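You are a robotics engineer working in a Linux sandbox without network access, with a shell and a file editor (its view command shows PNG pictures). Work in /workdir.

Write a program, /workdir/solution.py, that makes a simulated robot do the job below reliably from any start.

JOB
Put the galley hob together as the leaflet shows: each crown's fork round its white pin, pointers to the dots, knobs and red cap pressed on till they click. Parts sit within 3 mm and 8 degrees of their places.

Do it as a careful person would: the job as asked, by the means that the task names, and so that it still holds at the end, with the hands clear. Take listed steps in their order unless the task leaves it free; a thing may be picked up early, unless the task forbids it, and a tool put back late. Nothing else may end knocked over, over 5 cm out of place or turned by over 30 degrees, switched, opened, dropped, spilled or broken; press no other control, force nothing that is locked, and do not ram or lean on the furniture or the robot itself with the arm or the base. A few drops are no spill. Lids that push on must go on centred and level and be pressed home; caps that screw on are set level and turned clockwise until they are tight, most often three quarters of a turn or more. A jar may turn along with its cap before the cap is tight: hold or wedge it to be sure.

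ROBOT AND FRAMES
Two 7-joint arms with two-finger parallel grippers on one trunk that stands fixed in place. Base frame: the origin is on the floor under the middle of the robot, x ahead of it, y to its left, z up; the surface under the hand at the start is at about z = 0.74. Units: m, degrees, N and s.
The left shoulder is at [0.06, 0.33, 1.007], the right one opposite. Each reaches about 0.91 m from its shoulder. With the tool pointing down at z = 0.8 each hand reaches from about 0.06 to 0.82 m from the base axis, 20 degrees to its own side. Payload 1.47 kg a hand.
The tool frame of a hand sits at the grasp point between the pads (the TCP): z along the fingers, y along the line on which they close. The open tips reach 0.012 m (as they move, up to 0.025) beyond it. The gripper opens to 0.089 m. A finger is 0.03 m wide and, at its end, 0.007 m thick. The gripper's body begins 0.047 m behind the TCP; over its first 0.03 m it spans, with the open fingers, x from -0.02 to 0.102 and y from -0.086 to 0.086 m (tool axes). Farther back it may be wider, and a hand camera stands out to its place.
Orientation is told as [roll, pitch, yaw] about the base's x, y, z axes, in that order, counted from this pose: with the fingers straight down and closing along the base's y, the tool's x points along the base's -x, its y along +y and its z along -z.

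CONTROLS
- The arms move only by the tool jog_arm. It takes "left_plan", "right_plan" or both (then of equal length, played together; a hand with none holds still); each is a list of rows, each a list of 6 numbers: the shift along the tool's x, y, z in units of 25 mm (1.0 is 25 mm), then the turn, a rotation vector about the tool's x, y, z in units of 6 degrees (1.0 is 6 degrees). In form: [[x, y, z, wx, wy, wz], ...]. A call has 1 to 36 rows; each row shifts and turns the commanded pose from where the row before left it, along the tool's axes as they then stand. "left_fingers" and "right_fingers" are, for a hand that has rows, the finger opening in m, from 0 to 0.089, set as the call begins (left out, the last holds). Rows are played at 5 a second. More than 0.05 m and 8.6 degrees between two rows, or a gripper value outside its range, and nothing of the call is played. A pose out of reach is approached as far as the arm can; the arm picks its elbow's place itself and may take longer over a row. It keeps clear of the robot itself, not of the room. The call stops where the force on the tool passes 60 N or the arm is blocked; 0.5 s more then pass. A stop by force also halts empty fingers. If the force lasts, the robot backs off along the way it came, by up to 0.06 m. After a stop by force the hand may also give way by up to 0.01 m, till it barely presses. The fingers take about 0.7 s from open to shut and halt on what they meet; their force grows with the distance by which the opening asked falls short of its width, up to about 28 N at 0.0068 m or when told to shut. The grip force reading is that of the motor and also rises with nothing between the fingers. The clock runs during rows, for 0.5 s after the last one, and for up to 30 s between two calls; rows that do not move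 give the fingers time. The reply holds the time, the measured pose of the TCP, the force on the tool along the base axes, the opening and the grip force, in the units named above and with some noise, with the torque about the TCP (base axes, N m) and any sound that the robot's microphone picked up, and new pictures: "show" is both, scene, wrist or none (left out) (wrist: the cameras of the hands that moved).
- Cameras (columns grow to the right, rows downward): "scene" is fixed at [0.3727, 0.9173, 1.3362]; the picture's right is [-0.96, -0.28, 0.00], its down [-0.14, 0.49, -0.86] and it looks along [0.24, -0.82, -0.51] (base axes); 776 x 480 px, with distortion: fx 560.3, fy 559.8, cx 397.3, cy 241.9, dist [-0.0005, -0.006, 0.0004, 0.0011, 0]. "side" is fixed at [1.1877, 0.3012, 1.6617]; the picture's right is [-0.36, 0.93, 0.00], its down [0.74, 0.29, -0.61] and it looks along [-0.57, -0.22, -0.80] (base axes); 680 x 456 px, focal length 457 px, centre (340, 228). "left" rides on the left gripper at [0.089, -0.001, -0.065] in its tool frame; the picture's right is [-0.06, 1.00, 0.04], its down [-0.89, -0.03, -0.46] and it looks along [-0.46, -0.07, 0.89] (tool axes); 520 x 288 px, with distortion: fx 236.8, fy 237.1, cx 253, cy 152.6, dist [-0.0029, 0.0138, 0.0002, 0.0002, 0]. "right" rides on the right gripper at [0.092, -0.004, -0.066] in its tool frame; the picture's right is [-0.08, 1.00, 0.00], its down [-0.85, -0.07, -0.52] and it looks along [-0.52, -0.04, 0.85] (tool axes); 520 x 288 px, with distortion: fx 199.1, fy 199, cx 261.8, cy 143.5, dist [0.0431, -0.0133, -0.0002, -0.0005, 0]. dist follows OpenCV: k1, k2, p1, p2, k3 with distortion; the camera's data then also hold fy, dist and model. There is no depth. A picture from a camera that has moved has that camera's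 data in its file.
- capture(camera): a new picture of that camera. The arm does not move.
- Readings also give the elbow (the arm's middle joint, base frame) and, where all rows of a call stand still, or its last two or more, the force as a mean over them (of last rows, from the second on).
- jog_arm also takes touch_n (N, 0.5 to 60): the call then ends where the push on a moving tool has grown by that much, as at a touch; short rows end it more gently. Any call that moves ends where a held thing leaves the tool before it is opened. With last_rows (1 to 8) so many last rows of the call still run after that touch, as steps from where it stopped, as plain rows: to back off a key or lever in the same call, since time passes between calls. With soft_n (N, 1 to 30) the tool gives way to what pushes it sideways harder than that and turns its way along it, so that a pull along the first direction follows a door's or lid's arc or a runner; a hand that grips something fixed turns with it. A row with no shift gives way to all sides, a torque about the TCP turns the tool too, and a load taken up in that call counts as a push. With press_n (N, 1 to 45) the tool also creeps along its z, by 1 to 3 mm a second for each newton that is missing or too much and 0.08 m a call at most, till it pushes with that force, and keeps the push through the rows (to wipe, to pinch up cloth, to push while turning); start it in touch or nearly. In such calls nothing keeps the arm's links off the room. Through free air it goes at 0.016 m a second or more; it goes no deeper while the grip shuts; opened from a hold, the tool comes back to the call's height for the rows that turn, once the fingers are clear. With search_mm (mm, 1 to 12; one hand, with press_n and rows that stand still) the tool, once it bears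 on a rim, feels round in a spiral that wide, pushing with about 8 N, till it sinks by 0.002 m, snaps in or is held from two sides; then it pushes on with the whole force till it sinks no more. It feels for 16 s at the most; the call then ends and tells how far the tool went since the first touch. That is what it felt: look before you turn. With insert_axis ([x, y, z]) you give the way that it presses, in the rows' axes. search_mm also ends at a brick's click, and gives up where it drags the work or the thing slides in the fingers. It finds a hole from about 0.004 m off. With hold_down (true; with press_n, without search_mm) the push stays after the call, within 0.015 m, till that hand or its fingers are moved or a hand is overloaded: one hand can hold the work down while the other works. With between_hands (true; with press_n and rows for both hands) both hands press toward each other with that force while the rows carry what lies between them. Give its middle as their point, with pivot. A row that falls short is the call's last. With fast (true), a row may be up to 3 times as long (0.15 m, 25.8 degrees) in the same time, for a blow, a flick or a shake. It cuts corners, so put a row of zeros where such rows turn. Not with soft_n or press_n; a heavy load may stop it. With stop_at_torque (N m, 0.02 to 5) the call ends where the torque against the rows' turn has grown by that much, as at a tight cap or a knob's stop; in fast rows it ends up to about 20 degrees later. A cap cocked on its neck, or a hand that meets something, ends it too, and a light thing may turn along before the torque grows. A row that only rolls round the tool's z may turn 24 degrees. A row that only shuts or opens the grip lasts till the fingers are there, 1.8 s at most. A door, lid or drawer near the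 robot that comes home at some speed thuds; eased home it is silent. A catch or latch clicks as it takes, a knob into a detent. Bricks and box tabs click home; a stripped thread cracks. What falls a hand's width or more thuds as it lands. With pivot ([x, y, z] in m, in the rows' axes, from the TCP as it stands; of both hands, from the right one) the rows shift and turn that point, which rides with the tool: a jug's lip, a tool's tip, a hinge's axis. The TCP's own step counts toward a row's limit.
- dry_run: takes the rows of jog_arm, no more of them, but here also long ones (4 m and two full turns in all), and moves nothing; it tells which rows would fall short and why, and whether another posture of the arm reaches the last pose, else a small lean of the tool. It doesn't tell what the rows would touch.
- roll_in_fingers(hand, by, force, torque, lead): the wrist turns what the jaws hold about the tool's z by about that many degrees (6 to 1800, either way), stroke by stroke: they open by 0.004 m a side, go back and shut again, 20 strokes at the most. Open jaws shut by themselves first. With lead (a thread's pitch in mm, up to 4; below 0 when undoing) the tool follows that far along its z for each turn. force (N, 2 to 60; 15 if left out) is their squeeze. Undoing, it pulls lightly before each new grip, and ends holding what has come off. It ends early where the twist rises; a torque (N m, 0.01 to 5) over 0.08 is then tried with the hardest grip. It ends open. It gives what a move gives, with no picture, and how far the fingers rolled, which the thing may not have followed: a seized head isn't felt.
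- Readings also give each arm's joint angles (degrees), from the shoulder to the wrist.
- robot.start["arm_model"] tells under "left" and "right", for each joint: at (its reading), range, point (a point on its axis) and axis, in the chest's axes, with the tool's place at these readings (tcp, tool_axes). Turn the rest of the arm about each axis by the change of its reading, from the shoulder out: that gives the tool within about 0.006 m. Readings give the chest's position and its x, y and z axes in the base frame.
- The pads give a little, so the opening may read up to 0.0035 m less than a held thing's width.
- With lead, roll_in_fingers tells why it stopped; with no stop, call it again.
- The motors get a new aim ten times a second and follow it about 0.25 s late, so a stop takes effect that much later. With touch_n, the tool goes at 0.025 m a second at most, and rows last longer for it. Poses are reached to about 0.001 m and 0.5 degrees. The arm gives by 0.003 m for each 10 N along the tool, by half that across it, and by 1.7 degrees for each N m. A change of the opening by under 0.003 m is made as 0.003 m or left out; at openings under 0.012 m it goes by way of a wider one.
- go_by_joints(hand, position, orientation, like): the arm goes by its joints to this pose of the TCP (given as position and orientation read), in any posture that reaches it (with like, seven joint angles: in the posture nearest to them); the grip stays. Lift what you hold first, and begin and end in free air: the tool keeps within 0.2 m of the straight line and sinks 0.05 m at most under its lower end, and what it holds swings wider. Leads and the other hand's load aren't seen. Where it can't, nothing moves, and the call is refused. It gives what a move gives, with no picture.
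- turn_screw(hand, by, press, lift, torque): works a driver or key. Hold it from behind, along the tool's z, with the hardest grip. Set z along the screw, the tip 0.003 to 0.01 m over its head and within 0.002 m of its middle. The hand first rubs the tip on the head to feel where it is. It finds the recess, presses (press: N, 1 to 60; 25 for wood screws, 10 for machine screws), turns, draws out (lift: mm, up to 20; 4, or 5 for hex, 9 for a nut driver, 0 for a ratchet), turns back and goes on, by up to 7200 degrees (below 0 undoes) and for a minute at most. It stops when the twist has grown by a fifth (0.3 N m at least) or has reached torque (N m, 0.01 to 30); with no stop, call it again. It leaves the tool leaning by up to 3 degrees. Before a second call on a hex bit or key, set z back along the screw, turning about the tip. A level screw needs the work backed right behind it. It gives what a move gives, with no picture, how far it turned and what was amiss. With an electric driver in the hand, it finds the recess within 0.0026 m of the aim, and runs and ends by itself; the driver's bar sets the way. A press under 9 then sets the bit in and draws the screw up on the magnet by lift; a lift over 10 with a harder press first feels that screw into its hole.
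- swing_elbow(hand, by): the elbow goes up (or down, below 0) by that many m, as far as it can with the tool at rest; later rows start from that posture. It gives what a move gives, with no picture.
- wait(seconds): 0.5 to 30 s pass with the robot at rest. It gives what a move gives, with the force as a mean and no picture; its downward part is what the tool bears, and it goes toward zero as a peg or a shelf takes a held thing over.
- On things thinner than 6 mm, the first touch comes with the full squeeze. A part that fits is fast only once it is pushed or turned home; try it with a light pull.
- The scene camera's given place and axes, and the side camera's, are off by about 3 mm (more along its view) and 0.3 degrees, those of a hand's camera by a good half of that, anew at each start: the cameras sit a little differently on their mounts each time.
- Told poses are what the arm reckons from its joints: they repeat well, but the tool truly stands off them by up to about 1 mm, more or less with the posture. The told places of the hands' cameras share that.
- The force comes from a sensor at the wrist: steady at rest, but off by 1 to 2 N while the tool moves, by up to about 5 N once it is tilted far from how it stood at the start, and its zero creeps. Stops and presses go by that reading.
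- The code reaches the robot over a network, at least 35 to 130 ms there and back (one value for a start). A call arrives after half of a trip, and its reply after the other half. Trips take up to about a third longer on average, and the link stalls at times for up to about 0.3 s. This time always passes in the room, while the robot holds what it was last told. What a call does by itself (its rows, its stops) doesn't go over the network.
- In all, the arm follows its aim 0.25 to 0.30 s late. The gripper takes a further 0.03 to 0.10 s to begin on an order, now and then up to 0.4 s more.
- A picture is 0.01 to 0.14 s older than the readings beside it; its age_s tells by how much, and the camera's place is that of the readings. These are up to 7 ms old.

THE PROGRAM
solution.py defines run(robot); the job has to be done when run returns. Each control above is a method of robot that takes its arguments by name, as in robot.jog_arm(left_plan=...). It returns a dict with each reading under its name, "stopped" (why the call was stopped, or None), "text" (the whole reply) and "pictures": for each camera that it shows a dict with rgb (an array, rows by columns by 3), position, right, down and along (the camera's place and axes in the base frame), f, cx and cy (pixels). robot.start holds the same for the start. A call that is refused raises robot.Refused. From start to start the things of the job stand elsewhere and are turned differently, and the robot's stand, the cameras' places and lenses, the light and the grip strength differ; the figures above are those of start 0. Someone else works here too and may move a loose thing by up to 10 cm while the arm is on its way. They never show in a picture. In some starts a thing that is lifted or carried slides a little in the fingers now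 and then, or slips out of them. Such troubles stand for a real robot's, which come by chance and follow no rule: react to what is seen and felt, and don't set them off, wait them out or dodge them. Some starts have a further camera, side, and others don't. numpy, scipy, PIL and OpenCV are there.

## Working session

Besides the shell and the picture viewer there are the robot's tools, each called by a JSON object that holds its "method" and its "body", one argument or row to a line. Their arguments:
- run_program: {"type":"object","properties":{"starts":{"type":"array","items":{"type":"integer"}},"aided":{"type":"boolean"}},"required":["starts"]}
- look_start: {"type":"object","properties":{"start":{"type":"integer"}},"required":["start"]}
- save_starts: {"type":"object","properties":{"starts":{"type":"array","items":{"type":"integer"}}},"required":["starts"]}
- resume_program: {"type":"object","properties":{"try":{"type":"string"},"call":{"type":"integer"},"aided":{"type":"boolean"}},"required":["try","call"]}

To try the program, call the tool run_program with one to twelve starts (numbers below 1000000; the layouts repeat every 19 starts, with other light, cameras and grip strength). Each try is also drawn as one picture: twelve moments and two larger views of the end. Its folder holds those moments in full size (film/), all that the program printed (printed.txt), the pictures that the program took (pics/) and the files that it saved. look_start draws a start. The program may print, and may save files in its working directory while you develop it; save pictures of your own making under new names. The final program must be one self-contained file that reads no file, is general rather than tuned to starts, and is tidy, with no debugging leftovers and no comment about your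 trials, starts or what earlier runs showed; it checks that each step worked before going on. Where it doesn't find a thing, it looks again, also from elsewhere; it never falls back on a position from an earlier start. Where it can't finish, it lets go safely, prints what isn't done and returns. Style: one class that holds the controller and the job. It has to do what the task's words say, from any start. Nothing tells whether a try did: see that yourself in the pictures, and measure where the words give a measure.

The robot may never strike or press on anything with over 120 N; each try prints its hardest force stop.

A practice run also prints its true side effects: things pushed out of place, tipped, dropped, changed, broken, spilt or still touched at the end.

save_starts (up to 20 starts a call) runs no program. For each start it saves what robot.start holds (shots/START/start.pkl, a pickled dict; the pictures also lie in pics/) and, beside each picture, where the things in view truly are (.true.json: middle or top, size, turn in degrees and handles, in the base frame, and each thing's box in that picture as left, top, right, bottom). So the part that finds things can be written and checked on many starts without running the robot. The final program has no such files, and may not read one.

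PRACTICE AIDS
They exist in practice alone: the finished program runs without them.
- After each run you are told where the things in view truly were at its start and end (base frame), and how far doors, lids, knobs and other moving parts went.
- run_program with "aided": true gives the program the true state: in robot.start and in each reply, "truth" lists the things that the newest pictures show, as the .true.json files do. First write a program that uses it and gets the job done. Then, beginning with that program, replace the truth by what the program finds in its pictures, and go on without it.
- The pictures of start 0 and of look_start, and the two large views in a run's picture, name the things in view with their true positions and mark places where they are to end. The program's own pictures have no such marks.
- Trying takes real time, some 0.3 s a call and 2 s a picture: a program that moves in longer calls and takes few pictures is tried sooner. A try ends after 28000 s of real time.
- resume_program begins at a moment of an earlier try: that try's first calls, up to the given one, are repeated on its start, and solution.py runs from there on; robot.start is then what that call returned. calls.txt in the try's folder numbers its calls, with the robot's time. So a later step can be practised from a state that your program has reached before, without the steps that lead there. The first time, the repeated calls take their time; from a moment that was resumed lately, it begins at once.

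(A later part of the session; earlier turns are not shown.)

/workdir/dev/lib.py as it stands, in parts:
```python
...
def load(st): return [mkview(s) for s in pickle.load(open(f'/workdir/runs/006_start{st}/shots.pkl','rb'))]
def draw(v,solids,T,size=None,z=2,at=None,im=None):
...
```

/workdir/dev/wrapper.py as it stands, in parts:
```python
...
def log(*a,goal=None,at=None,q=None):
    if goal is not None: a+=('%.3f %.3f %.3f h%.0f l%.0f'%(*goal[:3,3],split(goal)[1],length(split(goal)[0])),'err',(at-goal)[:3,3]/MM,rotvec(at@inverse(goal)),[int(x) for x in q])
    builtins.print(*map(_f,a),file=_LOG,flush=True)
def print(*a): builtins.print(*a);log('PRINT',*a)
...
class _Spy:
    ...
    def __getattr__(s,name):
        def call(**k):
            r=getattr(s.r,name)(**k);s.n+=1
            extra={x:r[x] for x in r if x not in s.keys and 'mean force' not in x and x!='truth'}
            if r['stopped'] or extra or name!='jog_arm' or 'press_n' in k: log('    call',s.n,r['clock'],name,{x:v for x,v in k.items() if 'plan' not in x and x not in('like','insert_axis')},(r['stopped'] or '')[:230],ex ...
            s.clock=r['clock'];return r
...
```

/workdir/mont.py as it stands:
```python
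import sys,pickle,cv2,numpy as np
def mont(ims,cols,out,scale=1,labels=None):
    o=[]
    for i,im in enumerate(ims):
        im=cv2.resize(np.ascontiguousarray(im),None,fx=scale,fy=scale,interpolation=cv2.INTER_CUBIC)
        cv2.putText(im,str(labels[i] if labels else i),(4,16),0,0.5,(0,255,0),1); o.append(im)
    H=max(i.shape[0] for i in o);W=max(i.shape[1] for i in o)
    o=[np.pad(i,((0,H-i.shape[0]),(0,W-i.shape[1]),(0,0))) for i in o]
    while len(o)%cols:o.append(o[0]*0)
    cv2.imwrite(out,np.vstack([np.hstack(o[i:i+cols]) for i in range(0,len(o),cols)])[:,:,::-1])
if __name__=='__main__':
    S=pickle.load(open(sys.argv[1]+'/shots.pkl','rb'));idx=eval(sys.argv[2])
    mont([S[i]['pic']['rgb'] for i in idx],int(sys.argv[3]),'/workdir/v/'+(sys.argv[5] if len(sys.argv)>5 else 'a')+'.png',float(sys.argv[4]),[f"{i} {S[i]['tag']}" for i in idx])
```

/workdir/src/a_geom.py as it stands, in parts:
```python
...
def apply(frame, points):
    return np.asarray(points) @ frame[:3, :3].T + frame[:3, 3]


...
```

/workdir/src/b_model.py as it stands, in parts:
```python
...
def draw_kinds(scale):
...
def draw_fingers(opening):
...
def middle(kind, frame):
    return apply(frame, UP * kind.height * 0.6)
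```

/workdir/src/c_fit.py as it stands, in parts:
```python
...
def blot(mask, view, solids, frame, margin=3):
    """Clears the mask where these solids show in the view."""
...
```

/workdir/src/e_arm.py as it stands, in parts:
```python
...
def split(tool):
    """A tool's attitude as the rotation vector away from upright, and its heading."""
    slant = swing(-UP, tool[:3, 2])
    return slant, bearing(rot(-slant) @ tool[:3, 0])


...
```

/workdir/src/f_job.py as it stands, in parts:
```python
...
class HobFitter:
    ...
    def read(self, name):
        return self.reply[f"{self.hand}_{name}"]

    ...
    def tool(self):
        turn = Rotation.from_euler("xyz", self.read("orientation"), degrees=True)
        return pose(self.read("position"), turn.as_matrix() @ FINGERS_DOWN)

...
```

```bash
cd /workdir && grep -v -e '^      move' -e '^     view' runs/007_start1/log.txt | cut -c1-260 | sed 's/stopped in row .* the force on the tool changed by as much.*/TOUCH/' | head -150
```

```text
    call 1 5.00 jog_arm {}  {"left joints allow a turn about the tool's z of": [170.0, -230.0]}
    call 2 11.9 jog_arm {}  {"right joints allow a turn about the tool's z of": [180.0, -230.0]}
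    call 3 14.6 jog_arm {'show': 'wrist', 'right_fingers': 0.089}  {"right joints allow a turn about the tool's z of": [220.0, -130.0]}
    call 4 17.1 jog_arm {'show': 'wrist', 'right_fingers': 0.089}  {"right joints allow a turn about the tool's z of": [210.0, -150.0]}
    call 5 19.6 jog_arm {'show': 'wrist', 'right_fingers': 0.089}  {"right joints allow a turn about the tool's z of": [220.0, -220.0]}
    call 6 22.1 jog_arm {'show': 'wrist', 'right_fingers': 0.089}  {"right joints allow a turn about the tool's z of": [140.0, -220.0]}
    call 7 24.6 jog_arm {'show': 'wrist', 'right_fingers': 0.089}  {"right joints allow a turn about the tool's z of": [120.0, -220.0]}
    call 8 27.1 jog_arm {'show': 'wrist', 'right_fingers': 0.089}  {"right joints allow a turn about the tool's z of": [160.0, -240.0]}
    call 9 31.4 jog_arm {}  {"right joints allow a turn about the tool's z of": [180.0, -230.0]}
    call 10 34.6 jog_arm {'show': 'wrist', 'left_fingers': 0.089}  {"left joints allow a turn about the tool's z of": [160.0, -230.0]}
    call 11 37.1 jog_arm {'show': 'wrist', 'left_fingers': 0.089}  {"left joints allow a turn about the tool's z of": [130.0, -220.0]}
    call 12 38.8 go_by_joints {'hand': 'left', 'position': [0.5602, 0.5965, 0.9867], 'orientation': [-0.3, 24.9, 177.9]}  
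    call 13 41.3 jog_arm {'show': 'wrist', 'left_fingers': 0.089}  {"left joints allow a turn about the tool's z of": [190.0, -210.0]}
    call 14 43.8 jog_arm {'show': 'wrist', 'left_fingers': 0.089}  {"left joints allow a turn about the tool's z of": [180.0, -220.0]}
    call 15 46.2 jog_arm {'show': 'wrist', 'left_fingers': 0.089}  {"left joints allow a turn about the tool's z of": [230.0, -140.0]}
    call 16 48.7 jog_arm {'show': 'wrist', 'left_fingers': 0.089}  {"left joints allow a turn about the tool's z of": [220.0, -120.0]}
    call 17 53.7 jog_arm {'show': 'wrist', 'left_fingers': 0.089}  {"left joints allow a turn about the tool's z of": [220.0, -210.0]}
    call 18 57.4 jog_arm {'show': 'wrist', 'left_fingers': 0.089}  {"left joints allow a turn about the tool's z of": [280.0, -100.0]}
    call 19 61.1 jog_arm {'show': 'wrist', 'left_fingers': 0.089}  {"left joints allow a turn about the tool's z of": [200.0, -180.0]}
    call 20 64.5 jog_arm {'show': 'wrist', 'left_fingers': 0.089}  {"left joints allow a turn about the tool's z of": [130.0, -260.0]}
    call 21 66.3 go_by_joints {'hand': 'left', 'position': [0.6581, 0.1522, 0.8897], 'orientation': [0.0, 5.2, 90.3]}  
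    call 22 70.2 jog_arm {'show': 'wrist', 'left_fingers': 0.089}  {"left joints allow a turn about the tool's z of": [210.0, -220.0]}
calibrated left [-0.92 1.37 0.04 0.03 -0.01 -0.05 -0.38 -0.51 -0.15 3.27 -0.05 0.03 0.18] [1.01]
    call 23 75.3 jog_arm {}  {"left joints allow a turn about the tool's z of": [230.0, -170.0]}
    call 24 80.6 jog_arm {'show': 'wrist', 'right_fingers': 0.089}  {"right joints allow a turn about the tool's z of": [200.0, -210.0]}
    call 25 83.9 jog_arm {'show': 'wrist', 'right_fingers': 0.089}  {"right joints allow a turn about the tool's z of": [250.0, -120.0]}
    call 26 87.1 jog_arm {'show': 'wrist', 'right_fingers': 0.089}  {"right joints allow a turn about the tool's z of": [180.0, -190.0]}
    call 27 90.0 jog_arm {'show': 'wrist', 'right_fingers': 0.089}  {"right joints allow a turn about the tool's z of": [130.0, -250.0]}
    call 28 92.7 jog_arm {'show': 'wrist', 'right_fingers': 0.089}  {"right joints allow a turn about the tool's z of": [200.0, -210.0]}
calibrated right [-0.34 1.01 -0.66 -0.01 -0.04 -0.04 -0.22 -2.20 -0.20 -1.15 -0.10 0.23 0.07] [1.01 1.01]
spotted left knob <0.5444 0.4311 0.7376 b-37.9 t0.9> 0.93 est-true [-0.66 0.32 -0.25] yaw -0.9 tilt 1/0
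spotted left pan support <0.7630 0.5004 0.7338 b65.6 t2.5> 0.92 est-true [-0.57 0.33 -1.02] yaw -0.4 tilt 2/2
spotted right pan support <0.7671 -0.1603 0.7370 b4.3 t0.1> 0.91 est-true [0.09 -0.30 -0.75] yaw 0.3 tilt 0/0
spotted large cap <0.5526 -0.3116 0.7309 b-3.7 t0.6> 0.84 est-true [-0.29 -0.67 -0.46] tilt 1/0
spotted right knob <0.5010 0.0749 0.7307 b11.1 t2.0> 0.81 est-true [-0.25 -0.50 -1.20] yaw 4.1 tilt 2/0
spotted red cap <0.5208 -0.1065 0.7310 b-1.2 t5.5> 0.77 est-true [-0.53 0.22 -1.01] tilt 6/0
spotted small cap <0.5544 0.5594 0.7354 b-0.1 t20.0> 0.71 est-true [0.32 -0.00 0.65] tilt 20/21
spotted small crown <0.6119 0.3860 0.7379 b-157.4 t1.1> 0.68 est-true [-0.09 0.02 0.61] yaw -0.4 tilt 1/0
spotted large crown <0.6557 -0.2859 0.7366 b-67.3 t1.0> 0.67 est-true [0.08 -0.31 -0.85] yaw -0.3 tilt 1/0
  plan large crown right 165 0 False <-0.0928 -0.1564 0.0000 b135.0 t0.0> 3.01 inf
    call 29 104.5 jog_arm {'show': 'wrist', 'right_fingers': 0.089}  {"right joints allow a turn about the tool's z of": [120.0, -270.0]}
    call 30 107.6 jog_arm {'show': 'wrist', 'right_fingers': 0.089}  {"right joints allow a turn about the tool's z of": [180.0, -260.0]}
    call 31 112.1 jog_arm {'show': 'wrist', 'right_fingers': 0.089}  {"right joints allow a turn about the tool's z of": [280.0, -130.0]}
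  measured large crown right <0.6558 -0.2865 0.7374 b-67.4 t0.8> 0.70 est-true [0.10 -0.65 -0.01] yaw -0.4 tilt 1/0
  plan large crown right 150 0 False <-0.0928 -0.1564 0.0000 b150.0 t0.0> 3.01 inf
    call 32 115.4 jog_arm {'show': 'wrist', 'right_fingers': 0.07229838264740931}  {"right joints allow a turn about the tool's z of": [280.0, -120.0]}
  last look [-0.21 -0.51 -0.14] 0.74
  joint est-true [-0.00 -0.79 0.14] yaw -0.3 tilt 1/0
    call 33 118.2 jog_arm {'touch_n': 5}  {"right joints allow a turn about the tool's z of": [280.0, -130.0]}
    call 34 119.0 jog_arm {'touch_n': 8}  {"right joints allow a turn about the tool's z of": [280.0, -120.0]}
    call 35 119.9 jog_arm {'touch_n': 8}  {"right joints allow a turn about the tool's z of": [280.0, -130.0]}
    call 36 120.8 jog_arm {'touch_n': 8}  {"right joints allow a turn about the tool's z of": [280.0, -130.0]}
    call 37 122.9 jog_arm {'right_fingers': 0.0}  {"right joints allow a turn about the tool's z of": [280.0, -130.0]}
  gripped 0.0561 0.06 [-0.30 0.00 -0.70]
    call 38 124.2 jog_arm {}  {"right joints allow a turn about the tool's z of": [280.0, -130.0]}
    call 39 125.3 jog_arm {}  {"right joints allow a turn about the tool's z of": [280.0, -120.0]}
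    call 40 130.6 jog_arm {'show': 'wrist'}  {"right joints allow a turn about the tool's z of": [110.0, -290.0]}
  in hand 0.81 [0.03 0.27 -0.32 -0.18 0.70 0.52] 0.78 [0.30 0.29 -0.59 -0.20 1.05 1.00]
    held est-true [-0.06 0.01 -0.51] yaw -0.4 tilt 1/1
  local hob [-0.40 0.12 0.15]
    call 41 131.9 jog_arm {'touch_n': 8}  {"right joints allow a turn about the tool's z of": [110.0, -290.0]}
    call 42 132.8 jog_arm {'touch_n': 8}  {"right joints allow a turn about the tool's z of": [110.0, -290.0]}
    call 43 133.6 jog_arm {'touch_n': 8}  {"right joints allow a turn about the tool's z of": [110.0, -290.0]}
    call 44 135.9 jog_arm {'touch_n': 3} TOUCH
  touched [0.89 -0.20 0.37] [0.10 -0.20 0.00] est-true [-1.05 0.20 -0.52] yaw -0.1 tilt 0/0
    call 45 136.9 jog_arm {'right_fingers': 0.06829838264740931}  {"right joints allow a turn about the tool's z of": [110.0, -290.0]}
    call 46 138.2 jog_arm {}  {"right joints allow a turn about the tool's z of": [110.0, -280.0]}
  plan large crown left 165 0 True <0.0329 0.0989 0.0000 b180.0 t0.0> 0.31 0.31
    call 47 143.7 jog_arm {}  {"right joints allow a turn about the tool's z of": [170.0, -230.0]}
    call 48 146.2 go_by_joints {'hand': 'right', 'position': [0.3818, -0.5496, 1.0293], 'orientation': [0.1, 0.2, 145.2]}  
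    call 49 151.7 jog_arm {'show': 'wrist', 'left_fingers': 0.089}  {"left joints allow a turn about the tool's z of": [270.0, -110.0]}
    call 50 155.4 jog_arm {'show': 'wrist', 'left_fingers': 0.089}  {"left joints allow a turn about the tool's z of": [210.0, -210.0]}
    call 51 159.1 jog_arm {'show': 'wrist', 'left_fingers': 0.089}  {"left joints allow a turn about the tool's z of": [120.0, -260.0]}
  measured large crown left <0.6075 -0.0270 0.7801 b153.1 t0.2> 0.72 est-true [-0.48 0.58 -0.25] yaw 0.1 tilt 0/0
  plan large crown left 195 0 True <0.0329 0.0989 0.0000 b180.0 t0.0> 0.01 0.01
    call 52 163.6 jog_arm {'show': 'wrist', 'left_fingers': 0.07229838264740931}  {"left joints allow a turn about the tool's z of": [220.0, -170.0]}
  last look [0.11 -0.03 0.30] 0.78
  joint est-true [-0.46 0.56 -0.06] yaw -0.0 tilt 1/0
    call 53 166.3 jog_arm {'touch_n': 5}  {"left joints allow a turn about the tool's z of": [220.0, -170.0]}
    call 54 167.2 jog_arm {'touch_n': 8}  {"left joints allow a turn about the tool's z of": [220.0, -170.0]}
    call 55 168.1 jog_arm {'touch_n': 8}  {"left joints allow a turn about the tool's z of": [220.0, -170.0]}
    call 56 168.9 jog_arm {'touch_n': 8}  {"left joints allow a turn about the tool's z of": [220.0, -170.0]}
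    call 57 170.6 jog_arm {'left_fingers': 0.0}  {"left joints allow a turn about the tool's z of": [220.0, -170.0]}
  gripped 0.0565 0.06 [-0.20 0.30 0.20]
    call 58 171.8 jog_arm {}  {"left joints allow a turn about the tool's z of": [220.0, -170.0]}
    call 59 172.7 jog_arm {}  {"left joints allow a turn about the tool's z of": [220.0, -170.0]}
    call 60 176.8 jog_arm {'show': 'wrist'}  {"left joints allow a turn about the tool's z of": [220.0, -160.0]}
  in hand 0.83 [-1.09 -0.19 -0.42 -0.11 0.16 -0.11] 0.79 [-1.20 -0.19 -0.30 -0.14 0.03 -0.89]
    held est-true [-0.73 -0.03 0.61] yaw -0.2 tilt 0/1
  local hob [-0.23 -0.26 0.26]
    call 61 178.1 jog_arm {'touch_n': 8}  {"left joints allow a turn about the tool's z of": [220.0, -160.0]}
    call 62 179.0 jog_arm {'touch_n': 8}  {"left joints allow a turn about the tool's z of": [220.0, -170.0]}
    call 63 179.9 jog_arm {'touch_n': 8}  {"left joints allow a turn about the tool's z of": [220.0, -160.0]}
    call 64 184.0 jog_arm {'touch_n': 3} TOUCH
  touched [0.21 -0.11 1.45] [0.00 0.00 0.50] est-true [-0.50 0.63 -0.92] yaw -0.1 tilt 0/0
    call 65 185.1 jog_arm {'left_fingers': 0.06829838264740931}  {"left joints allow a turn about the tool's z of": [220.0, -170.0]}
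    call 66 186.3 jog_arm {}  {"left joints allow a turn about the tool's z of": [220.0, -160.0]}
    call 67 189.2 jog_arm {'show': 'wrist', 'left_fingers': 0.089}  {"left joints allow a turn about the tool's z of": [260.0, -110.0]}
    call 68 193.3 jog_arm {'show': 'wrist', 'left_fingers': 0.089}  {"left joints allow a turn about the tool's z of": [200.0, -230.0]}
    call 69 196.6 jog_arm {'show': 'wrist', 'left_fingers': 0.089}  {"left joints allow a turn about the tool's z of": [120.0, -260.0]}
  measured large crown left <0.7196 0.2339 0.7813 b-176.5 t0.1> 0.71 est-true [-0.05 0.58 -0.06] yaw 0.5 tilt 0/0
  SEATED? large crown [-0.15 0.16 1.12] 0.13 0.65
  plan small crown left 150 8 True <0.0329 -0.0989 0.0000 b180.0 t0.0> 1.08 1.08
    call 70 199.7 jog_arm {'show': 'wrist', 'left_fingers': 0.089}  {"left joints allow a turn about the tool's z of": [140.0, -280.0]}
    call 71 202.8 jog_arm {'show': 'wrist', 'left_fingers': 0.089}  {"left joints allow a turn about the tool's z of": [180.0, -260.0]}
    call 72 207.3 jog_arm {'show': 'wrist', 'left_fingers': 0.089}  {"left joints allow a turn about the tool's z of": [280.0, -140.0]}
  measured small crown left <0.6119 0.3858 0.7378 b-157.3 t0.7> 0.73 est-true [-0.06 -0.28 0.50] yaw -0.3 tilt 1/0
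  plan small crown left 150 8 True <0.0329 -0.0989 0.0000 b180.0 t0.0> 1.08 1.08
    call 73 211.5 jog_arm {'show': 'wrist', 'left_fingers': 0.05827423356499014}  {"left joints allow a turn about the tool's z of": [200.0, -230.0]}
  last look [-0.22 0.20 -0.11] 0.71
  joint est-true [-0.17 -0.17 0.45] yaw -0.0 tilt 1/0
    call 74 214.4 jog_arm {'touch_n': 5}  {"left joints allow a turn about the tool's z of": [200.0, -230.0]}
    call 75 215.3 jog_arm {'touch_n': 8}  {"left joints allow a turn about the tool's z of": [200.0, -230.0]}
    call 76 216.2 jog_arm {'touch_n': 8}  {"left joints allow a turn about the tool's z of": [200.0, -230.0]}
    call 77 217.1 jog_arm {'touch_n': 8}  {"left joints allow a turn about the tool's z of": [200.0, -230.0]}
    call 78 218.7 jog_arm {'left_fingers': 0.0}  {"left joints allow a turn about the tool's z of": [200.0, -230.0]}
  gripped 0.0420 0.04 [0.00 0.20 0.30]
    call 79 220.0 jog_arm {}  {"left joints allow a turn about the tool's z of": [200.0, -230.0]}
    call 80 221.3 jog_arm {}  {"left joints allow a turn about the tool's z of": [200.0, -200.0]}
    call 81 226.2 jog_arm {'show': 'wrist'}  {"left joints allow a turn about the tool's z of": [190.0, -190.0]}
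  in hand 0.77 [-0.63 -0.08 -0.01 0.09 -0.73 0.54] 0.75 [-1.49 -0.05 1.05 0.05 -3.35 0.05]
    held est-true [-0.88 0.79 -0.23] yaw 0.3 tilt 0/1
  local hob [0.01 0.08 -0.00]
    call 82 227.5 jog_arm {'touch_n': 8}  {"left joints allow a turn about the tool's z of": [190.0, -190.0]}
    call 83 228.4 jog_arm {'touch_n': 8}  {"left joints allow a turn about the tool's z of": [190.0, -190.0]}
    call 84 229.2 jog_arm {'touch_n': 8}  {"left joints allow a turn about the tool's z of": [190.0, -190.0]}
    call 85 233.3 jog_arm {'touch_n': 3} TOUCH
  touched [-0.20 -0.45 0.87] [0.10 0.40 0.30] est-true [-0.13 0.48 -1.11] yaw -0.1 tilt 0/1
    call 86 234.4 jog_arm {'left_fingers': 0.05427423356499014}  {"left joints allow a turn about the tool's z of": [190.0, -190.0]}
    call 87 235.7 jog_arm {}  {"left joints allow a turn about the tool's z of": [190.0, -190.0]}
    call 88 238.6 jog_arm {'show': 'wrist', 'left_fingers': 0.089}  {"left joints allow a turn about the tool's z of": [240.0, -130.0]}
    call 89 241.5 jog_arm {'show': 'wrist', 'left_fingers': 0.089}  {"left joints allow a turn about the tool's z of": [210.0, -210.0]}
    call 90 244.8 jog_arm {'show': 'wrist', 'left_fingers': 0.089}  {"left joints allow a turn about the tool's z of": [120.0, -250.0]}
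  measured small crown left <0.7293 0.0370 0.7817 b-177.3 t3.0> 0.70 est-true [-0.15 0.11 0.31] yaw -0.3 tilt 3/0
  SEATED? small crown [0.17 -0.21 1.54] 2.98 -0.24
  plan large cap right 105 0 False <-0.0928 -0.1564 0.0000 b-90.0 t0.0> 3.67 6.48
    call 91 251.2 jog_arm {}  {"left joints allow a turn about the tool's z of": [180.0, -230.0]}
    call 92 254.6 jog_arm {'show': 'wrist', 'right_fingers': 0.089}  {"right joints allow a turn about the tool's z of": [100.0, -290.0]}
    call 93 257.3 jog_arm {'show': 'wrist', 'right_fingers': 0.089}  {"right joints allow a turn about the tool's z of": [70.0, -280.0]}
    call 94 262.2 jog_arm {'show': 'wrist', 'right_fingers': 0.089}  {"right joints allow a turn about the tool's z of": [250.0, -140.0]}
  measured large cap right <0.5525 -0.3115 0.7314 b3.1 t1.3> 0.82 est-true [-0.61 -0.56 0.09] tilt 1/0
  plan large cap right 60 0 False <-0.0928 -0.1564 0.0000 b60.0 t0.0> 3.16 6.60
    call 95 265.8 jog_arm {'show': 'wrist', 'right_fingers': 0.07411445950700316}  {"right joints allow a turn about the tool's z of": [280.0, -150.0]}
  last look [0.03 0.03 0.09] 0.91
  joint est-true [-0.58 -0.56 0.08] tilt 1/0
    call 96 268.5 jog_arm {'touch_n': 5}  {"right joints allow a turn about the tool's z of": [280.0, -150.0]}
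    call 97 269.4 jog_arm {'touch_n': 8}  {"right joints allow a turn about the tool's z of": [280.0, -150.0]}
    call 98 270.2 jog_arm {'touch_n': 8}  {"right joints allow a turn about the tool's z of": [280.0, -150.0]}
    call 99 271.1 jog_arm {'touch_n': 8}  {"right joints allow a turn about the tool's z of": [280.0, -150.0]}
    call 100 272.7 jog_arm {'right_fingers': 0.0}  {"right joints allow a turn about the tool's z of": [280.0, -150.0]}
```

View /workdir/runs/007_start1/film.png

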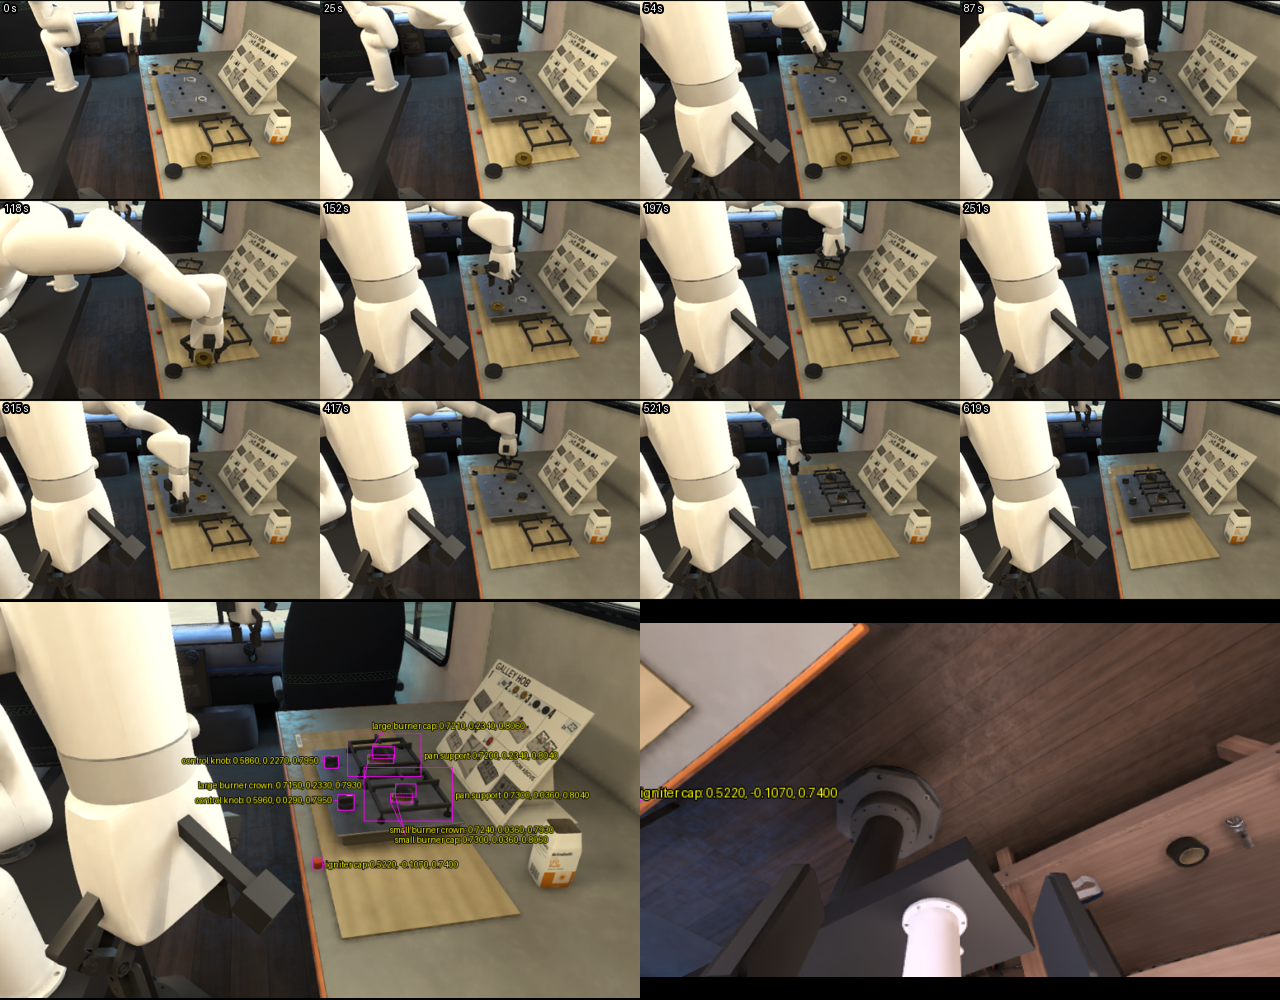

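```bash
cd /workdir && sed -i "s/'mean force' not in x and/'mean force' not in x and 'joints allow' not in x and/" dev/wrapper.py; cat > lg.sh <<'E'
#!/bin/bash
# lg.sh run pattern
grep -E "$2" runs/$1/log.txt | sed -e 's/stopped in row .* the force on the tool changed by as much.*/TOUCH/' -e 's/{"[a-z]* joints allow[^}]*}//' -e 's/est-true/et/' | cut -c1-${3:-200}
E
chmod +x lg.sh; for s in 0 1; do ./lg.sh 007_start$s 'touched|pressed|searched|SEATED|press_n|PRINT right' 420| sed 's/"[a-z]* joints allow[^]]*]//'; done; grep '^      move' runs/007_start1/log.txt | sed -n 30,44p
```

```text
  touched [-0.82 0.19 5.61] [-0.40 -0.10 -1.10] et [0.52 0.17 -6.40] yaw 0.8 tilt 0/5
    call 48 164.7 jog_arm {'press_n': 6, 'search_mm': 4} stopped in row 5 (left hand): it sank and bears again, or is held from two sides; the commanded pose is now the measured one 
  searched [-1.62 0.49 0.41] [-0.40 0.20 0.30] et [0.52 0.17 -1.40] yaw 0.8 tilt 0/6
  SEATED? small crown [1.09 -1.68 -0.06] 5.17 0.35
  SEATED? small crown [0.85 -0.51 0.64] 2.56 -0.83
  touched [0.70 0.07 0.42] [0.20 -0.40 0.80] et [-0.67 -0.14 -1.61] tilt 0/0
  touched [0.97 -0.15 -5.83] [-0.30 0.00 -0.70] et [-1.10 0.23 6.39] tilt 0/1
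  SEATED? large cap [0.35 -0.29 -12.4] 3.53 0
  touched [-0.03 0.38 5.17] [-0.40 0.30 0.60] et [-0.33 -1.86 -1.20] tilt 0/15
  touched [0.16 0.03 0.76] [0.10 -0.40 0.80] et [-0.22 -0.59 -2.52] tilt 0/1
  SEATED? small cap [-0.19 -0.68 -0.12] 4.49 0
  touched [0.53 0.18 -1.96] [-1.20 -0.10 -2.00] et [-0.62 -0.64 1.27] yaw -0.2 tilt 0/0
  SEATED? left pan support [0.62 0.53 -2.31] 0.07 0.04
PRINT right pan support: the fingers met something on the way to it
  touched [-0.41 -0.48 -1.78] [0.10 -0.30 -1.50] et [-0.62 0.59 -0.29] yaw -0.2 tilt 0/0
  SEATED? right pan support [-0.39 -0.59 -2.12] 0.05 0.08
  touched [0.27 -0.09 1.08] [0.00 0.30 0.60] et [-0.46 -0.02 -1.19] yaw -0.2 tilt 0/1
    call 214 566.0 jog_arm {'press_n': 25, 'search_mm': 3} stopped in row 10 (left hand): it sank and bears again, or is held from two sides; the commanded pose is now the measured one 
  pressed [-0.03 0.81 1.08] [-0.60 0.40 1.40] et [-0.46 -0.02 -1.19] yaw 0.8 tilt 0/1
  SEATED? left knob [-0.01 0.21 0.92] 1.11 -0.23
  touched [0.18 0.29 1.49] [-0.30 0.00 0.60] et [-0.04 -0.46 -2.57] yaw -0.2 tilt 0/1
    call 237 622.9 jog_arm {'press_n': 25, 'search_mm': 3} stopped in row 10 (right hand): it sank and bears again, or is held from two sides; the commanded pose is now the measured one 
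  pressed [-1.72 -1.01 -0.21] [1.50 0.80 -0.50] et [0.96 1.54 -0.57] yaw -0.2 tilt 0/0
  SEATED? right knob [0.16 0.07 -0.35] 1.04 -0.15
  touched [0.18 0.56 0.98] [0.10 -0.60 1.10] et [-0.47 -0.66 -2.53] tilt 0/2
    call 259 676.5 jog_arm {'press_n': 25, 'search_mm': 3} stopped in row 10 (right hand): it sank and bears again, or is held from two sides; the commanded pose is now the measured one 
  pressed [-0.42 -0.34 -0.52] [0.30 -0.30 0.80] et [-0.47 0.34 -0.53] tilt 0/0
  SEATED? red cap [-0.35 0.02 -0.22] 1.73 0
  touched [0.89 -0.20 0.37] [0.10 -0.20 0.00] et [-1.05 0.20 -0.52] yaw -0.1 tilt 0/0
  touched [0.21 -0.11 1.45] [0.00 0.00 0.50] et [-0.50 0.63 -0.92] yaw -0.1 tilt 0/0
  SEATED? large crown [-0.15 0.16 1.12] 0.13 0.65
  touched [-0.20 -0.45 0.87] [0.10 0.40 0.30] et [-0.13 0.48 -1.11] yaw -0.1 tilt 0/1
  SEATED? small crown [0.17 -0.21 1.54] 2.98 -0.24
  touched [0.52 0.33 -0.29] [0.10 -0.20 -0.20] et [-0.63 -0.97 -0.12] tilt 0/0
  touched [0.77 0.10 0.68] [-0.40 0.30 0.60] et [-1.62 0.06 -0.72] tilt 0/0
  SEATED? large cap [1.01 -0.30 0.42] 0.84 0
  touched [0.15 -0.19 1.60] [-0.30 0.20 1.70] et [-0.21 0.43 -0.83] tilt 0/1
  SEATED? small cap [0.71 -0.26 1.26] 3.53 0
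  touched [-0.15 0.01 -2.05] [0.30 0.30 -1.80] et [-0.66 0.01 1.39] yaw -0.1 tilt 0/0
  SEATED? left pan support [-0.06 -0.07 -1.84] 0.06 0.11
  touched [-0.36 -0.90 -1.94] [-0.40 -0.80 -2.50] et [-0.16 0.18 1.16] yaw -0.1 tilt 0/0
  SEATED? right pan support [0.05 -0.78 -2.35] 0.05 0.16
  touched [0.69 0.19 1.85] [-0.20 0.40 1.30] et [-0.59 0.33 -1.84] yaw -1.1 tilt 0/2
    call 213 541.5 jog_arm {'press_n': 25, 'search_mm': 3} stopped in row 10 (left hand): it sank and bears again, or is held from two sides; the commanded pose is now the measured one 
  pressed [-0.21 -0.11 0.25] [0.50 0.80 0.60] et [-0.59 0.33 0.16] yaw -1.1 tilt 0/0
  SEATED? left knob [0.16 -0.09 -0.01] 0.98 2.32
  touched [-0.05 0.28 8.37] [1.50 0.50 -0.60] et [0.67 -0.47 -6.81] yaw -0.1 tilt 0/1
    call 234 592.5 jog_arm {'press_n': 25, 'search_mm': 3} stopped in row 10 (left hand): it sank and bears again, or is held from two sides; the commanded pose is now the measured one 
  pressed [0.95 -0.12 1.27] [-2.50 3.00 2.40] et [-0.33 0.53 0.19] yaw -0.1 tilt 0/0
  SEATED? right knob [0.17 -0.10 -0.05] 0.70 1.61
      move 0.657 -0.286 0.809 h83 l1 err [-0.88 0.05 -0.48] [0.12 0.28 0.25] [-7 36 14 94 -10 51 -72]
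      move 0.656 -0.286 0.770 h83 l1 err [0.74 -0.08 0.07] [0.10 -0.22 -0.33] [-6 39 13 95 -11 46 -70]
      move 0.656 -0.286 0.770 h83 l1 err [0.24 -0.48 0.47] [-0.33 0.33 0.16] [-6 40 12 94 -12 47 -70]
      move 0.656 -0.286 0.770 h83 l1 err [0.34 0.52 0.07] [0.10 -0.22 0.17] [-6 39 13 95 -12 46 -71]
      move 0.656 -0.286 0.770 h83 l1 err [-1.16 -0.58 -0.13] [0.18 0.37 -0.34] [-6 39 13 95 -11 47 -70]
      move 0.656 -0.287 0.789 h82 l1 err [-0.38 0.84 -0.20] [0.00 0.00 0.00] [-6 38 13 94 -11 49 -71]
      move 0.655 -0.286 0.813 h82 l1 err [-0.10 -0.50 0.40] [0.00 0.00 0.00] [-7 35 14 94 -10 52 -71]
      move 0.607 -0.027 0.829 h-57 l0 err [-0.24 0.20 -0.10] [-0.21 -0.05 0.21] [35 38 -7 86 5 55 83]
      move 0.607 -0.027 0.815 h-57 l1 err [0.49 -0.00 -0.13] [0.14 0.16 -0.20] [34 39 -7 86 6 53 82]
      move 0.607 -0.027 0.815 h-57 l1 err [-0.81 0.20 -0.13] [0.11 -0.34 0.30] [34 39 -7 87 6 53 81]
      move 0.607 -0.027 0.815 h-57 l1 err [-0.11 -0.00 0.37] [-0.35 0.19 -0.20] [34 39 -7 86 6 54 82]
      move 0.608 -0.027 0.847 h-57 l1 err [-0.55 -0.10 0.80] [-0.03 -0.14 -0.00] [34 36 -7 85 6 57 82]
      move 0.380 -0.550 1.030 h-35 l0 err [1.80 0.40 -0.70] [-0.20 -0.11 0.20] [9 -22 -36 124 -13 74 12]
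      move 0.623 -0.019 0.884 h42 l0 err [-1.26 0.14 0.71] [0.00 0.00 -0.27] [34 42 -3 68 2 68 72]
      move 0.587 -0.018 0.883 h-33 l25 err [0.11 0.20 -0.53] [-0.10 0.18 0.14] [23 22 10 111 -9 21 7]
```

```bash
cd /workdir && python3 - <<'E'
import re,numpy as np
np.set_printoptions(precision=2,suppress=True,linewidth=170)
R=[]
for s in (0,1):
    for l in open(f'runs/007_start{s}/log.txt'):
        m=re.match(r'\s+move (\S+) (\S+) (\S+) h(\S+) l(\S+) err \[(.*?)\] \[(.*?)\]',l)
        if m:R.append([*map(float,m.groups()[:5]),*map(float,m[6].split()),*map(float,m[7].split())])
R=np.array(R);d=np.r_[0,np.linalg.norm(np.diff(R[:,:3],axis=0),axis=1)];E=R[:,5:]
for name,k in(('same',d<.0015),('short',(d>.005)&(d<.045)),('long',d>.05)):
    k=np.flatnonzero(k)[1:]
    print(name,len(k),'norm',np.percentile(np.linalg.norm(E[k,:3],axis=1),[0,10,50,90,100]),np.percentile(np.linalg.norm(E[k,3:],axis=1),[0,10,50,90,100]),'std',E[k].std(0),'mean',E[k].mean(0),'\n  corr prev',np.array([np.corrcoef(E[k,i],E[k-1,i])[0,1] for i in range(6)]))
k=np.flatnonzero(d<.0015)
for i in k[3:21]:print(E[i-1],'->',E[i])
E
```

```text
same 96 norm [0.17 0.34 0.7  1.1  1.68] [0.04 0.1  0.32 0.51 0.67] std [0.46 0.38 0.49 0.19 0.2  0.21] mean [-0.02  0.03  0.07 -0.01 -0.03 -0.02] 
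  corr prev [-0.38 -0.41 -0.33 -0.55 -0.54 -0.43]
short 175 norm [0.14 0.34 0.65 1.07 1.79] [0.   0.   0.23 0.42 0.52] std [0.42 0.43 0.47 0.16 0.15 0.16] mean [-0.02  0.02 -0.08  0.01  0.02  0.02] 
  corr prev [-0.33 -0.36 -0.26 -0.36 -0.24 -0.42]
long 138 norm [0.17 0.41 0.87 1.93 4.13] [0.   0.12 0.29 0.43 0.64] std [0.74 0.63 0.73 0.18 0.18 0.18] mean [ 0.01 -0.02  0.05 -0.   -0.02 -0.04] 
  corr prev [-0.23 -0.28 -0.09 -0.37 -0.37 -0.28]
[ 0.64 -0.52 -0.28  0.41  0.01 -0.04] -> [-0.46 -0.12 -0.18 -0.13 -0.15 -0.08]
[-0.72  0.29  0.29  0.21 -0.05  0.02] -> [ 0.38 -0.51  0.09 -0.39  0.39  0.01]
[ 0.38 -0.51  0.09 -0.39  0.39  0.01] -> [ 0.38  0.89 -0.31  0.27  0.03  0.02]
[-0.27  0.41 -0.19  0.09  0.09  0.18] -> [ 0.13 -0.49  0.01  0.09  0.09 -0.32]
[ 0.13 -0.49  0.01  0.09  0.09 -0.32] -> [-0.07  0.41 -0.39  0.09  0.09  0.18]
[-0.07  0.41 -0.39  0.09  0.09  0.18] -> [ 0.43  0.11  1.21 -0.06 -0.28 -0.02]
[ 0.3   0.67  0.32 -0.06  0.04 -0.14] -> [-0.6   0.07  0.22  0.02 -0.02 -0.14]
[-0.6   0.07  0.22  0.02 -0.02 -0.14] -> [ 0.4  -0.33 -0.08  0.02 -0.02  0.36]
[0.45 0.01 0.47 0.17 0.   0.1 ] -> [ 0.45  0.21 -0.23 -0.32 -0.09 -0.4 ]
[ 0.45  0.21 -0.23 -0.32 -0.09 -0.4 ] -> [-0.55 -0.29 -0.33  0.17  0.    0.1 ]
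[-0.55 -0.29 -0.33  0.17  0.    0.1 ] -> [0.45 0.11 0.77 0.17 0.   0.1 ]
[ 0.87  0.55 -0.06 -0.51  0.04  0.05] -> [-0.53 -0.15 -0.56  0.11 -0.29  0.06]
[-0.53 -0.15 -0.56  0.11 -0.29  0.06] -> [-0.53 -0.35  0.84 -0.03  0.19  0.01]
[ 0.52  0.2  -0.7  -0.01  0.03 -0.16] -> [-0.68 -0.1   0.2  -0.01  0.03  0.34]
[-0.68 -0.1   0.2  -0.01  0.03  0.34] -> [ 0.42  0.2  -1.   -0.01  0.03 -0.16]
[ 0.42  0.2  -1.   -0.01  0.03 -0.16] -> [ 0.12  0.2   0.2  -0.01  0.03 -0.16]
[ 0.17 -0.22  1.07  0.17 -0.17  0.07] -> [ 0.67 -0.02  1.07 -0.11  0.23  0.1 ]
[ 0.67 -0.02  1.07 -0.11  0.23  0.1 ] -> [ 0.37 -0.02  0.97 -0.07 -0.37 -0.4 ]
```

```bash
cd /workdir && ./lg.sh 007_start0 'measured|in hand|held|plan (small|right pan)|joint e|local|touched|searched|gripped|view|PRINT r' 130 | awk '/view/{v=$2;next}{print v":"$0}' | sed -n '1,48p'; python3 - <<'E'
import pickle
V=pickle.load(open('/workdir/runs/007_start0/views.pkl','rb'))
for t in V[-1]['truth']:print({k:v for k,v in t.items() if k not in('box','size')})
E
```

```text
24:  measured large crown right <0.6014 -0.4202 0.7727 b-55.3 t162.3> 0.66 et [0.32 -3.16 7.71] yaw 3.7 tilt 162/17
24:  plan small crown left 150 0 False <-0.0894 0.0476 0.0000 b-135.0 t0.0> 3.68 3.94
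27:  measured small crown left <0.6491 0.2989 0.7462 b-165.9 t1.4> 0.68 et [-0.27 -0.25 0.28] yaw -0.9 tilt 1/0
27:  plan small crown left 150 16 True <0.0317 -0.0952 0.0000 b180.0 t0.0> 3.11 3.11
28:  joint et [-0.38 -0.37 0.32] yaw -0.6 tilt 1/0
28:  gripped 0.0403 0.04 [-0.40 0.00 -0.20]
29:  in hand 0.76 [-1.04 0.09 0.08 0.08 -1.14 -0.32] 0.77 [-2.16 0.08 1.37 0.04 -5.93 -1.54]
29:    held et [-1.12 0.55 -0.24] yaw 1.3 tilt 6/1
29:  local hob [-0.20 -0.02 -0.10]
29:  touched [-0.82 0.19 5.61] [-0.40 -0.10 -1.10] et [0.52 0.17 -6.40] yaw 0.8 tilt 0/5
29:    call 48 164.7 jog_arm {'press_n': 6, 'search_mm': 4} stopped in row 5 (left hand): it sank and bears again, or is held from tw
29:  searched [-1.62 0.49 0.41] [-0.40 0.20 0.30] et [0.52 0.17 -1.40] yaw 0.8 tilt 0/6
32:  measured small crown left <0.7161 -0.0666 0.7873 b175.1 t5.1> 0.75 et [0.13 0.96 -0.38] yaw 1.1 tilt 5/0
32:  plan small crown right 165 8 True <0.0317 -0.0952 0.0000 b180.0 t0.0> 1.16 1.16
35:  measured small crown right <0.7159 -0.0677 0.7864 b174.0 t2.6> 0.68 et [-0.03 0.54 -1.24] yaw -0.0 tilt 3/0
38:  measured large cap right <0.5900 -0.3372 0.7445 b-7.6 t0.8> 0.92 et [-0.14 -0.17 -1.10] tilt 1/0
39:  joint et [-0.24 -0.28 -0.93] tilt 1/0
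39:  gripped 0.0557 0.06 [0.10 -0.40 0.20]
40:  in hand 1.00 [-0.23 0.53 -0.14 0.06 -0.48 -0.03] 0.96 [-0.47 0.55 0.13 0.06 -0.82 -0.01]
40:    held et [-0.35 0.48 -1.59] tilt 1/1
40:  local hob [-0.26 -0.32 -0.71]
40:  touched [0.70 0.07 0.42] [0.20 -0.40 0.80] et [-0.67 -0.14 -1.61] tilt 0/0
43:  measured large cap left <0.6010 -0.0100 0.7867 b71.1 t1.6> 0.64 et [0.00 0.17 0.05] tilt 2/0
44:  joint et [0.01 0.27 0.15] tilt 2/0
44:  gripped 0.0550 0.06 [0.00 -0.30 -0.10]
45:  in hand 0.97 [-0.06 0.33 -0.03 0.15 -0.69 0.04] 0.93 [-0.34 0.48 0.40 0.14 -1.54 0.84]
45:    held et [-0.04 -0.27 0.78] tilt 1/2
45:  local hob [-0.48 -0.09 -0.08]
45:  touched [0.97 -0.15 -5.83] [-0.30 0.00 -0.70] et [-1.10 0.23 6.39] tilt 0/1
48:  measured large cap left <0.7348 0.1210 0.7918 b128.7 t3.6> 0.69 et [0.12 0.29 -0.80] tilt 4/0
48:  plan small cap left 30 24 True <0.0317 -0.0952 0.0168 b-60.0 t0.0> 3.43 3.43
51:  measured small cap left <0.7761 0.4594 0.7464 b4.6 t26.2> 0.71 et [-0.55 1.23 0.05] tilt 26/0
51:  plan small cap left 75 8 False <-0.0894 -0.0476 0.0000 b-135.0 t0.0> 4.64 5.10
52:  joint et [-0.27 0.84 1.06] tilt 26/0
52:  gripped 0.0419 0.04 [-0.10 -0.20 -0.60]
53:  in hand 0.35 [0.70 -0.08 0.50 0.02 -0.03 0.06] 0.63 [2.49 0.26 -0.39 0.01 -10.8 -0.90]
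53:    held et [1.13 -2.41 3.68] tilt 11/26
53:  local hob [-0.19 0.01 0.05]
53:  touched [-0.03 0.38 5.17] [-0.40 0.30 0.60] et [-0.33 -1.86 -1.20] tilt 0/15
53:  plan small cap right 150 8 True <0.0317 -0.0952 0.0168 b-120.0 t0.0> 0.90 0.90
56:  measured small cap right <0.5988 -0.0067 0.7852 b-134.2 t2.1> 0.77 et [-0.95 0.39 -1.38] tilt 2/0
56:  plan small cap right 105 8 True <0.0317 -0.0952 0.0168 b-75.0 t0.0> 1.13 1.13
57:  joint et [-0.90 0.34 -1.41] tilt 2/0
57:  gripped 0.0419 0.04 [0.00 -0.30 0.20]
58:  in hand 1.01 [-0.30 0.33 -0.12 0.05 0.54 -0.02] 0.97 [0.09 0.32 -0.68 0.06 1.26 0.00]
58:    held et [-0.56 -0.06 -1.09] tilt 1/2
58:  local hob [-0.03 -0.39 -0.36]
58:  touched [0.16 0.03 0.76] [0.10 -0.40 0.80] et [-0.22 -0.59 -2.52] tilt 0/1
{'name': 'large burner crown', 'centre': [0.604, -0.42, 0.753], 'yaw': 32.0, 'tilt': 17, 'foot_top_z': [0.73, 0.776]}
{'name': 'large burner cap', 'centre': [0.734, 0.12, 0.8], 'yaw': 130.0, 'tilt': 0, 'foot_top_z': [0.792, 0.807]}
{'name': 'pan support', 'centre': [0.715, -0.07, 0.81], 'yaw': 85.0, 'tilt': 0, 'foot_top_z': [0.787, 0.833]}
{'name': 'small burner crown', 'centre': [0.71, -0.069, 0.799], 'yaw': -96.0, 'tilt': 0, 'foot_top_z': [0.788, 0.81]}
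{'name': 'small burner cap', 'centre': [0.716, -0.07, 0.811], 'yaw': 50.0, 'tilt': 0, 'foot_top_z': [0.804, 0.819]}
{'name': 'pan support', 'centre': [0.734, 0.121, 0.81], 'yaw': 85.0, 'tilt': 0, 'foot_top_z': [0.787, 0.833]}
{'name': 'control knob', 'centre': [0.587, -0.058, 0.801], 'yaw': -95.0, 'tilt': 0, 'foot_top_z': [0.79, 0.813]}
{'name': 'control knob', 'centre': [0.604, 0.132, 0.802], 'yaw': -97.0, 'tilt': 0, 'foot_top_z': [0.791, 0.814]}
{'name': 'igniter cap', 'centre': [0.596, 0.037, 0.797], 'yaw': 36.0, 'tilt': 0, 'foot_top_z': [0.79, 0.805]}
{'name': 'hob pan', 'centre': [0.693, 0.028, 0.778], 'yaw': -95.0, 'tilt': 0, 'foot_top_z': [0.746, 0.811]}
{'name': 'hob kit board', 'centre': [0.681, 0.029, 0.743], 'yaw': -95.0, 'tilt': 0, 'foot_top_z': [0.74, 0.746]}
{'name': 'hob leaflet', 'centre': [0.969, -0.036, 0.873], 'yaw': -93.0, 'tilt': 0, 'foot_top_z': [0.74, 1.005]}
```

```bash
cd /workdir && cat >> dev/lib.py <<'E'
def log(*a,**k):pass
def views(run):
    V=[]
    for d in pickle.load(open(f'/workdir/runs/{run}/views.pkl','rb')):
        v=SimpleNamespace(**d);v.rgb=cv2.imdecode(np.frombuffer(v.png,'u1'),1);v.image=cv2.GaussianBlur(v.rgb.astype('f4'),(0,0),0.7)
        v.free=np.zeros(v.rgb.shape[:2],'u1');v.free[4:-4,4:-4]=1;blot(v.free,v,draw_fingers(v.width),v.tool,5);v.png=None;V.append(v)
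    return V
def kindof(v,label): return [k for n,k in draw_kinds(v.scale).items() if n in label][0]
E
python3 - <<'E'
exec(open('/workdir/dev/lib.py').read())
V=views('007_start0');ims=[]
for lab,idx in(('large crown',(22,23,24)),('small cap',(49,50,51,52))):
    F=V[idx[2]+1].frames[lab];k=kindof(V[30],lab)
    for i in idx:ims.append(draw(V[i],k.solids,F,110,3,middle(k,F)))
ims.insert(3,ims[0]*0)
mont(ims,4,'v/a.png')
W=views('007_start1');ims=[]
for v in V+W:
    if v.held and len(ims)<12:
        k=kindof(v,v.held);F=v.tool@v.in_hand;ims.append(draw(v,k.solids,F,170,2,apply(v.tool,[0,0,.02])))
mont(ims,4,'v/b.png')
E
```

```text
(no output)
```

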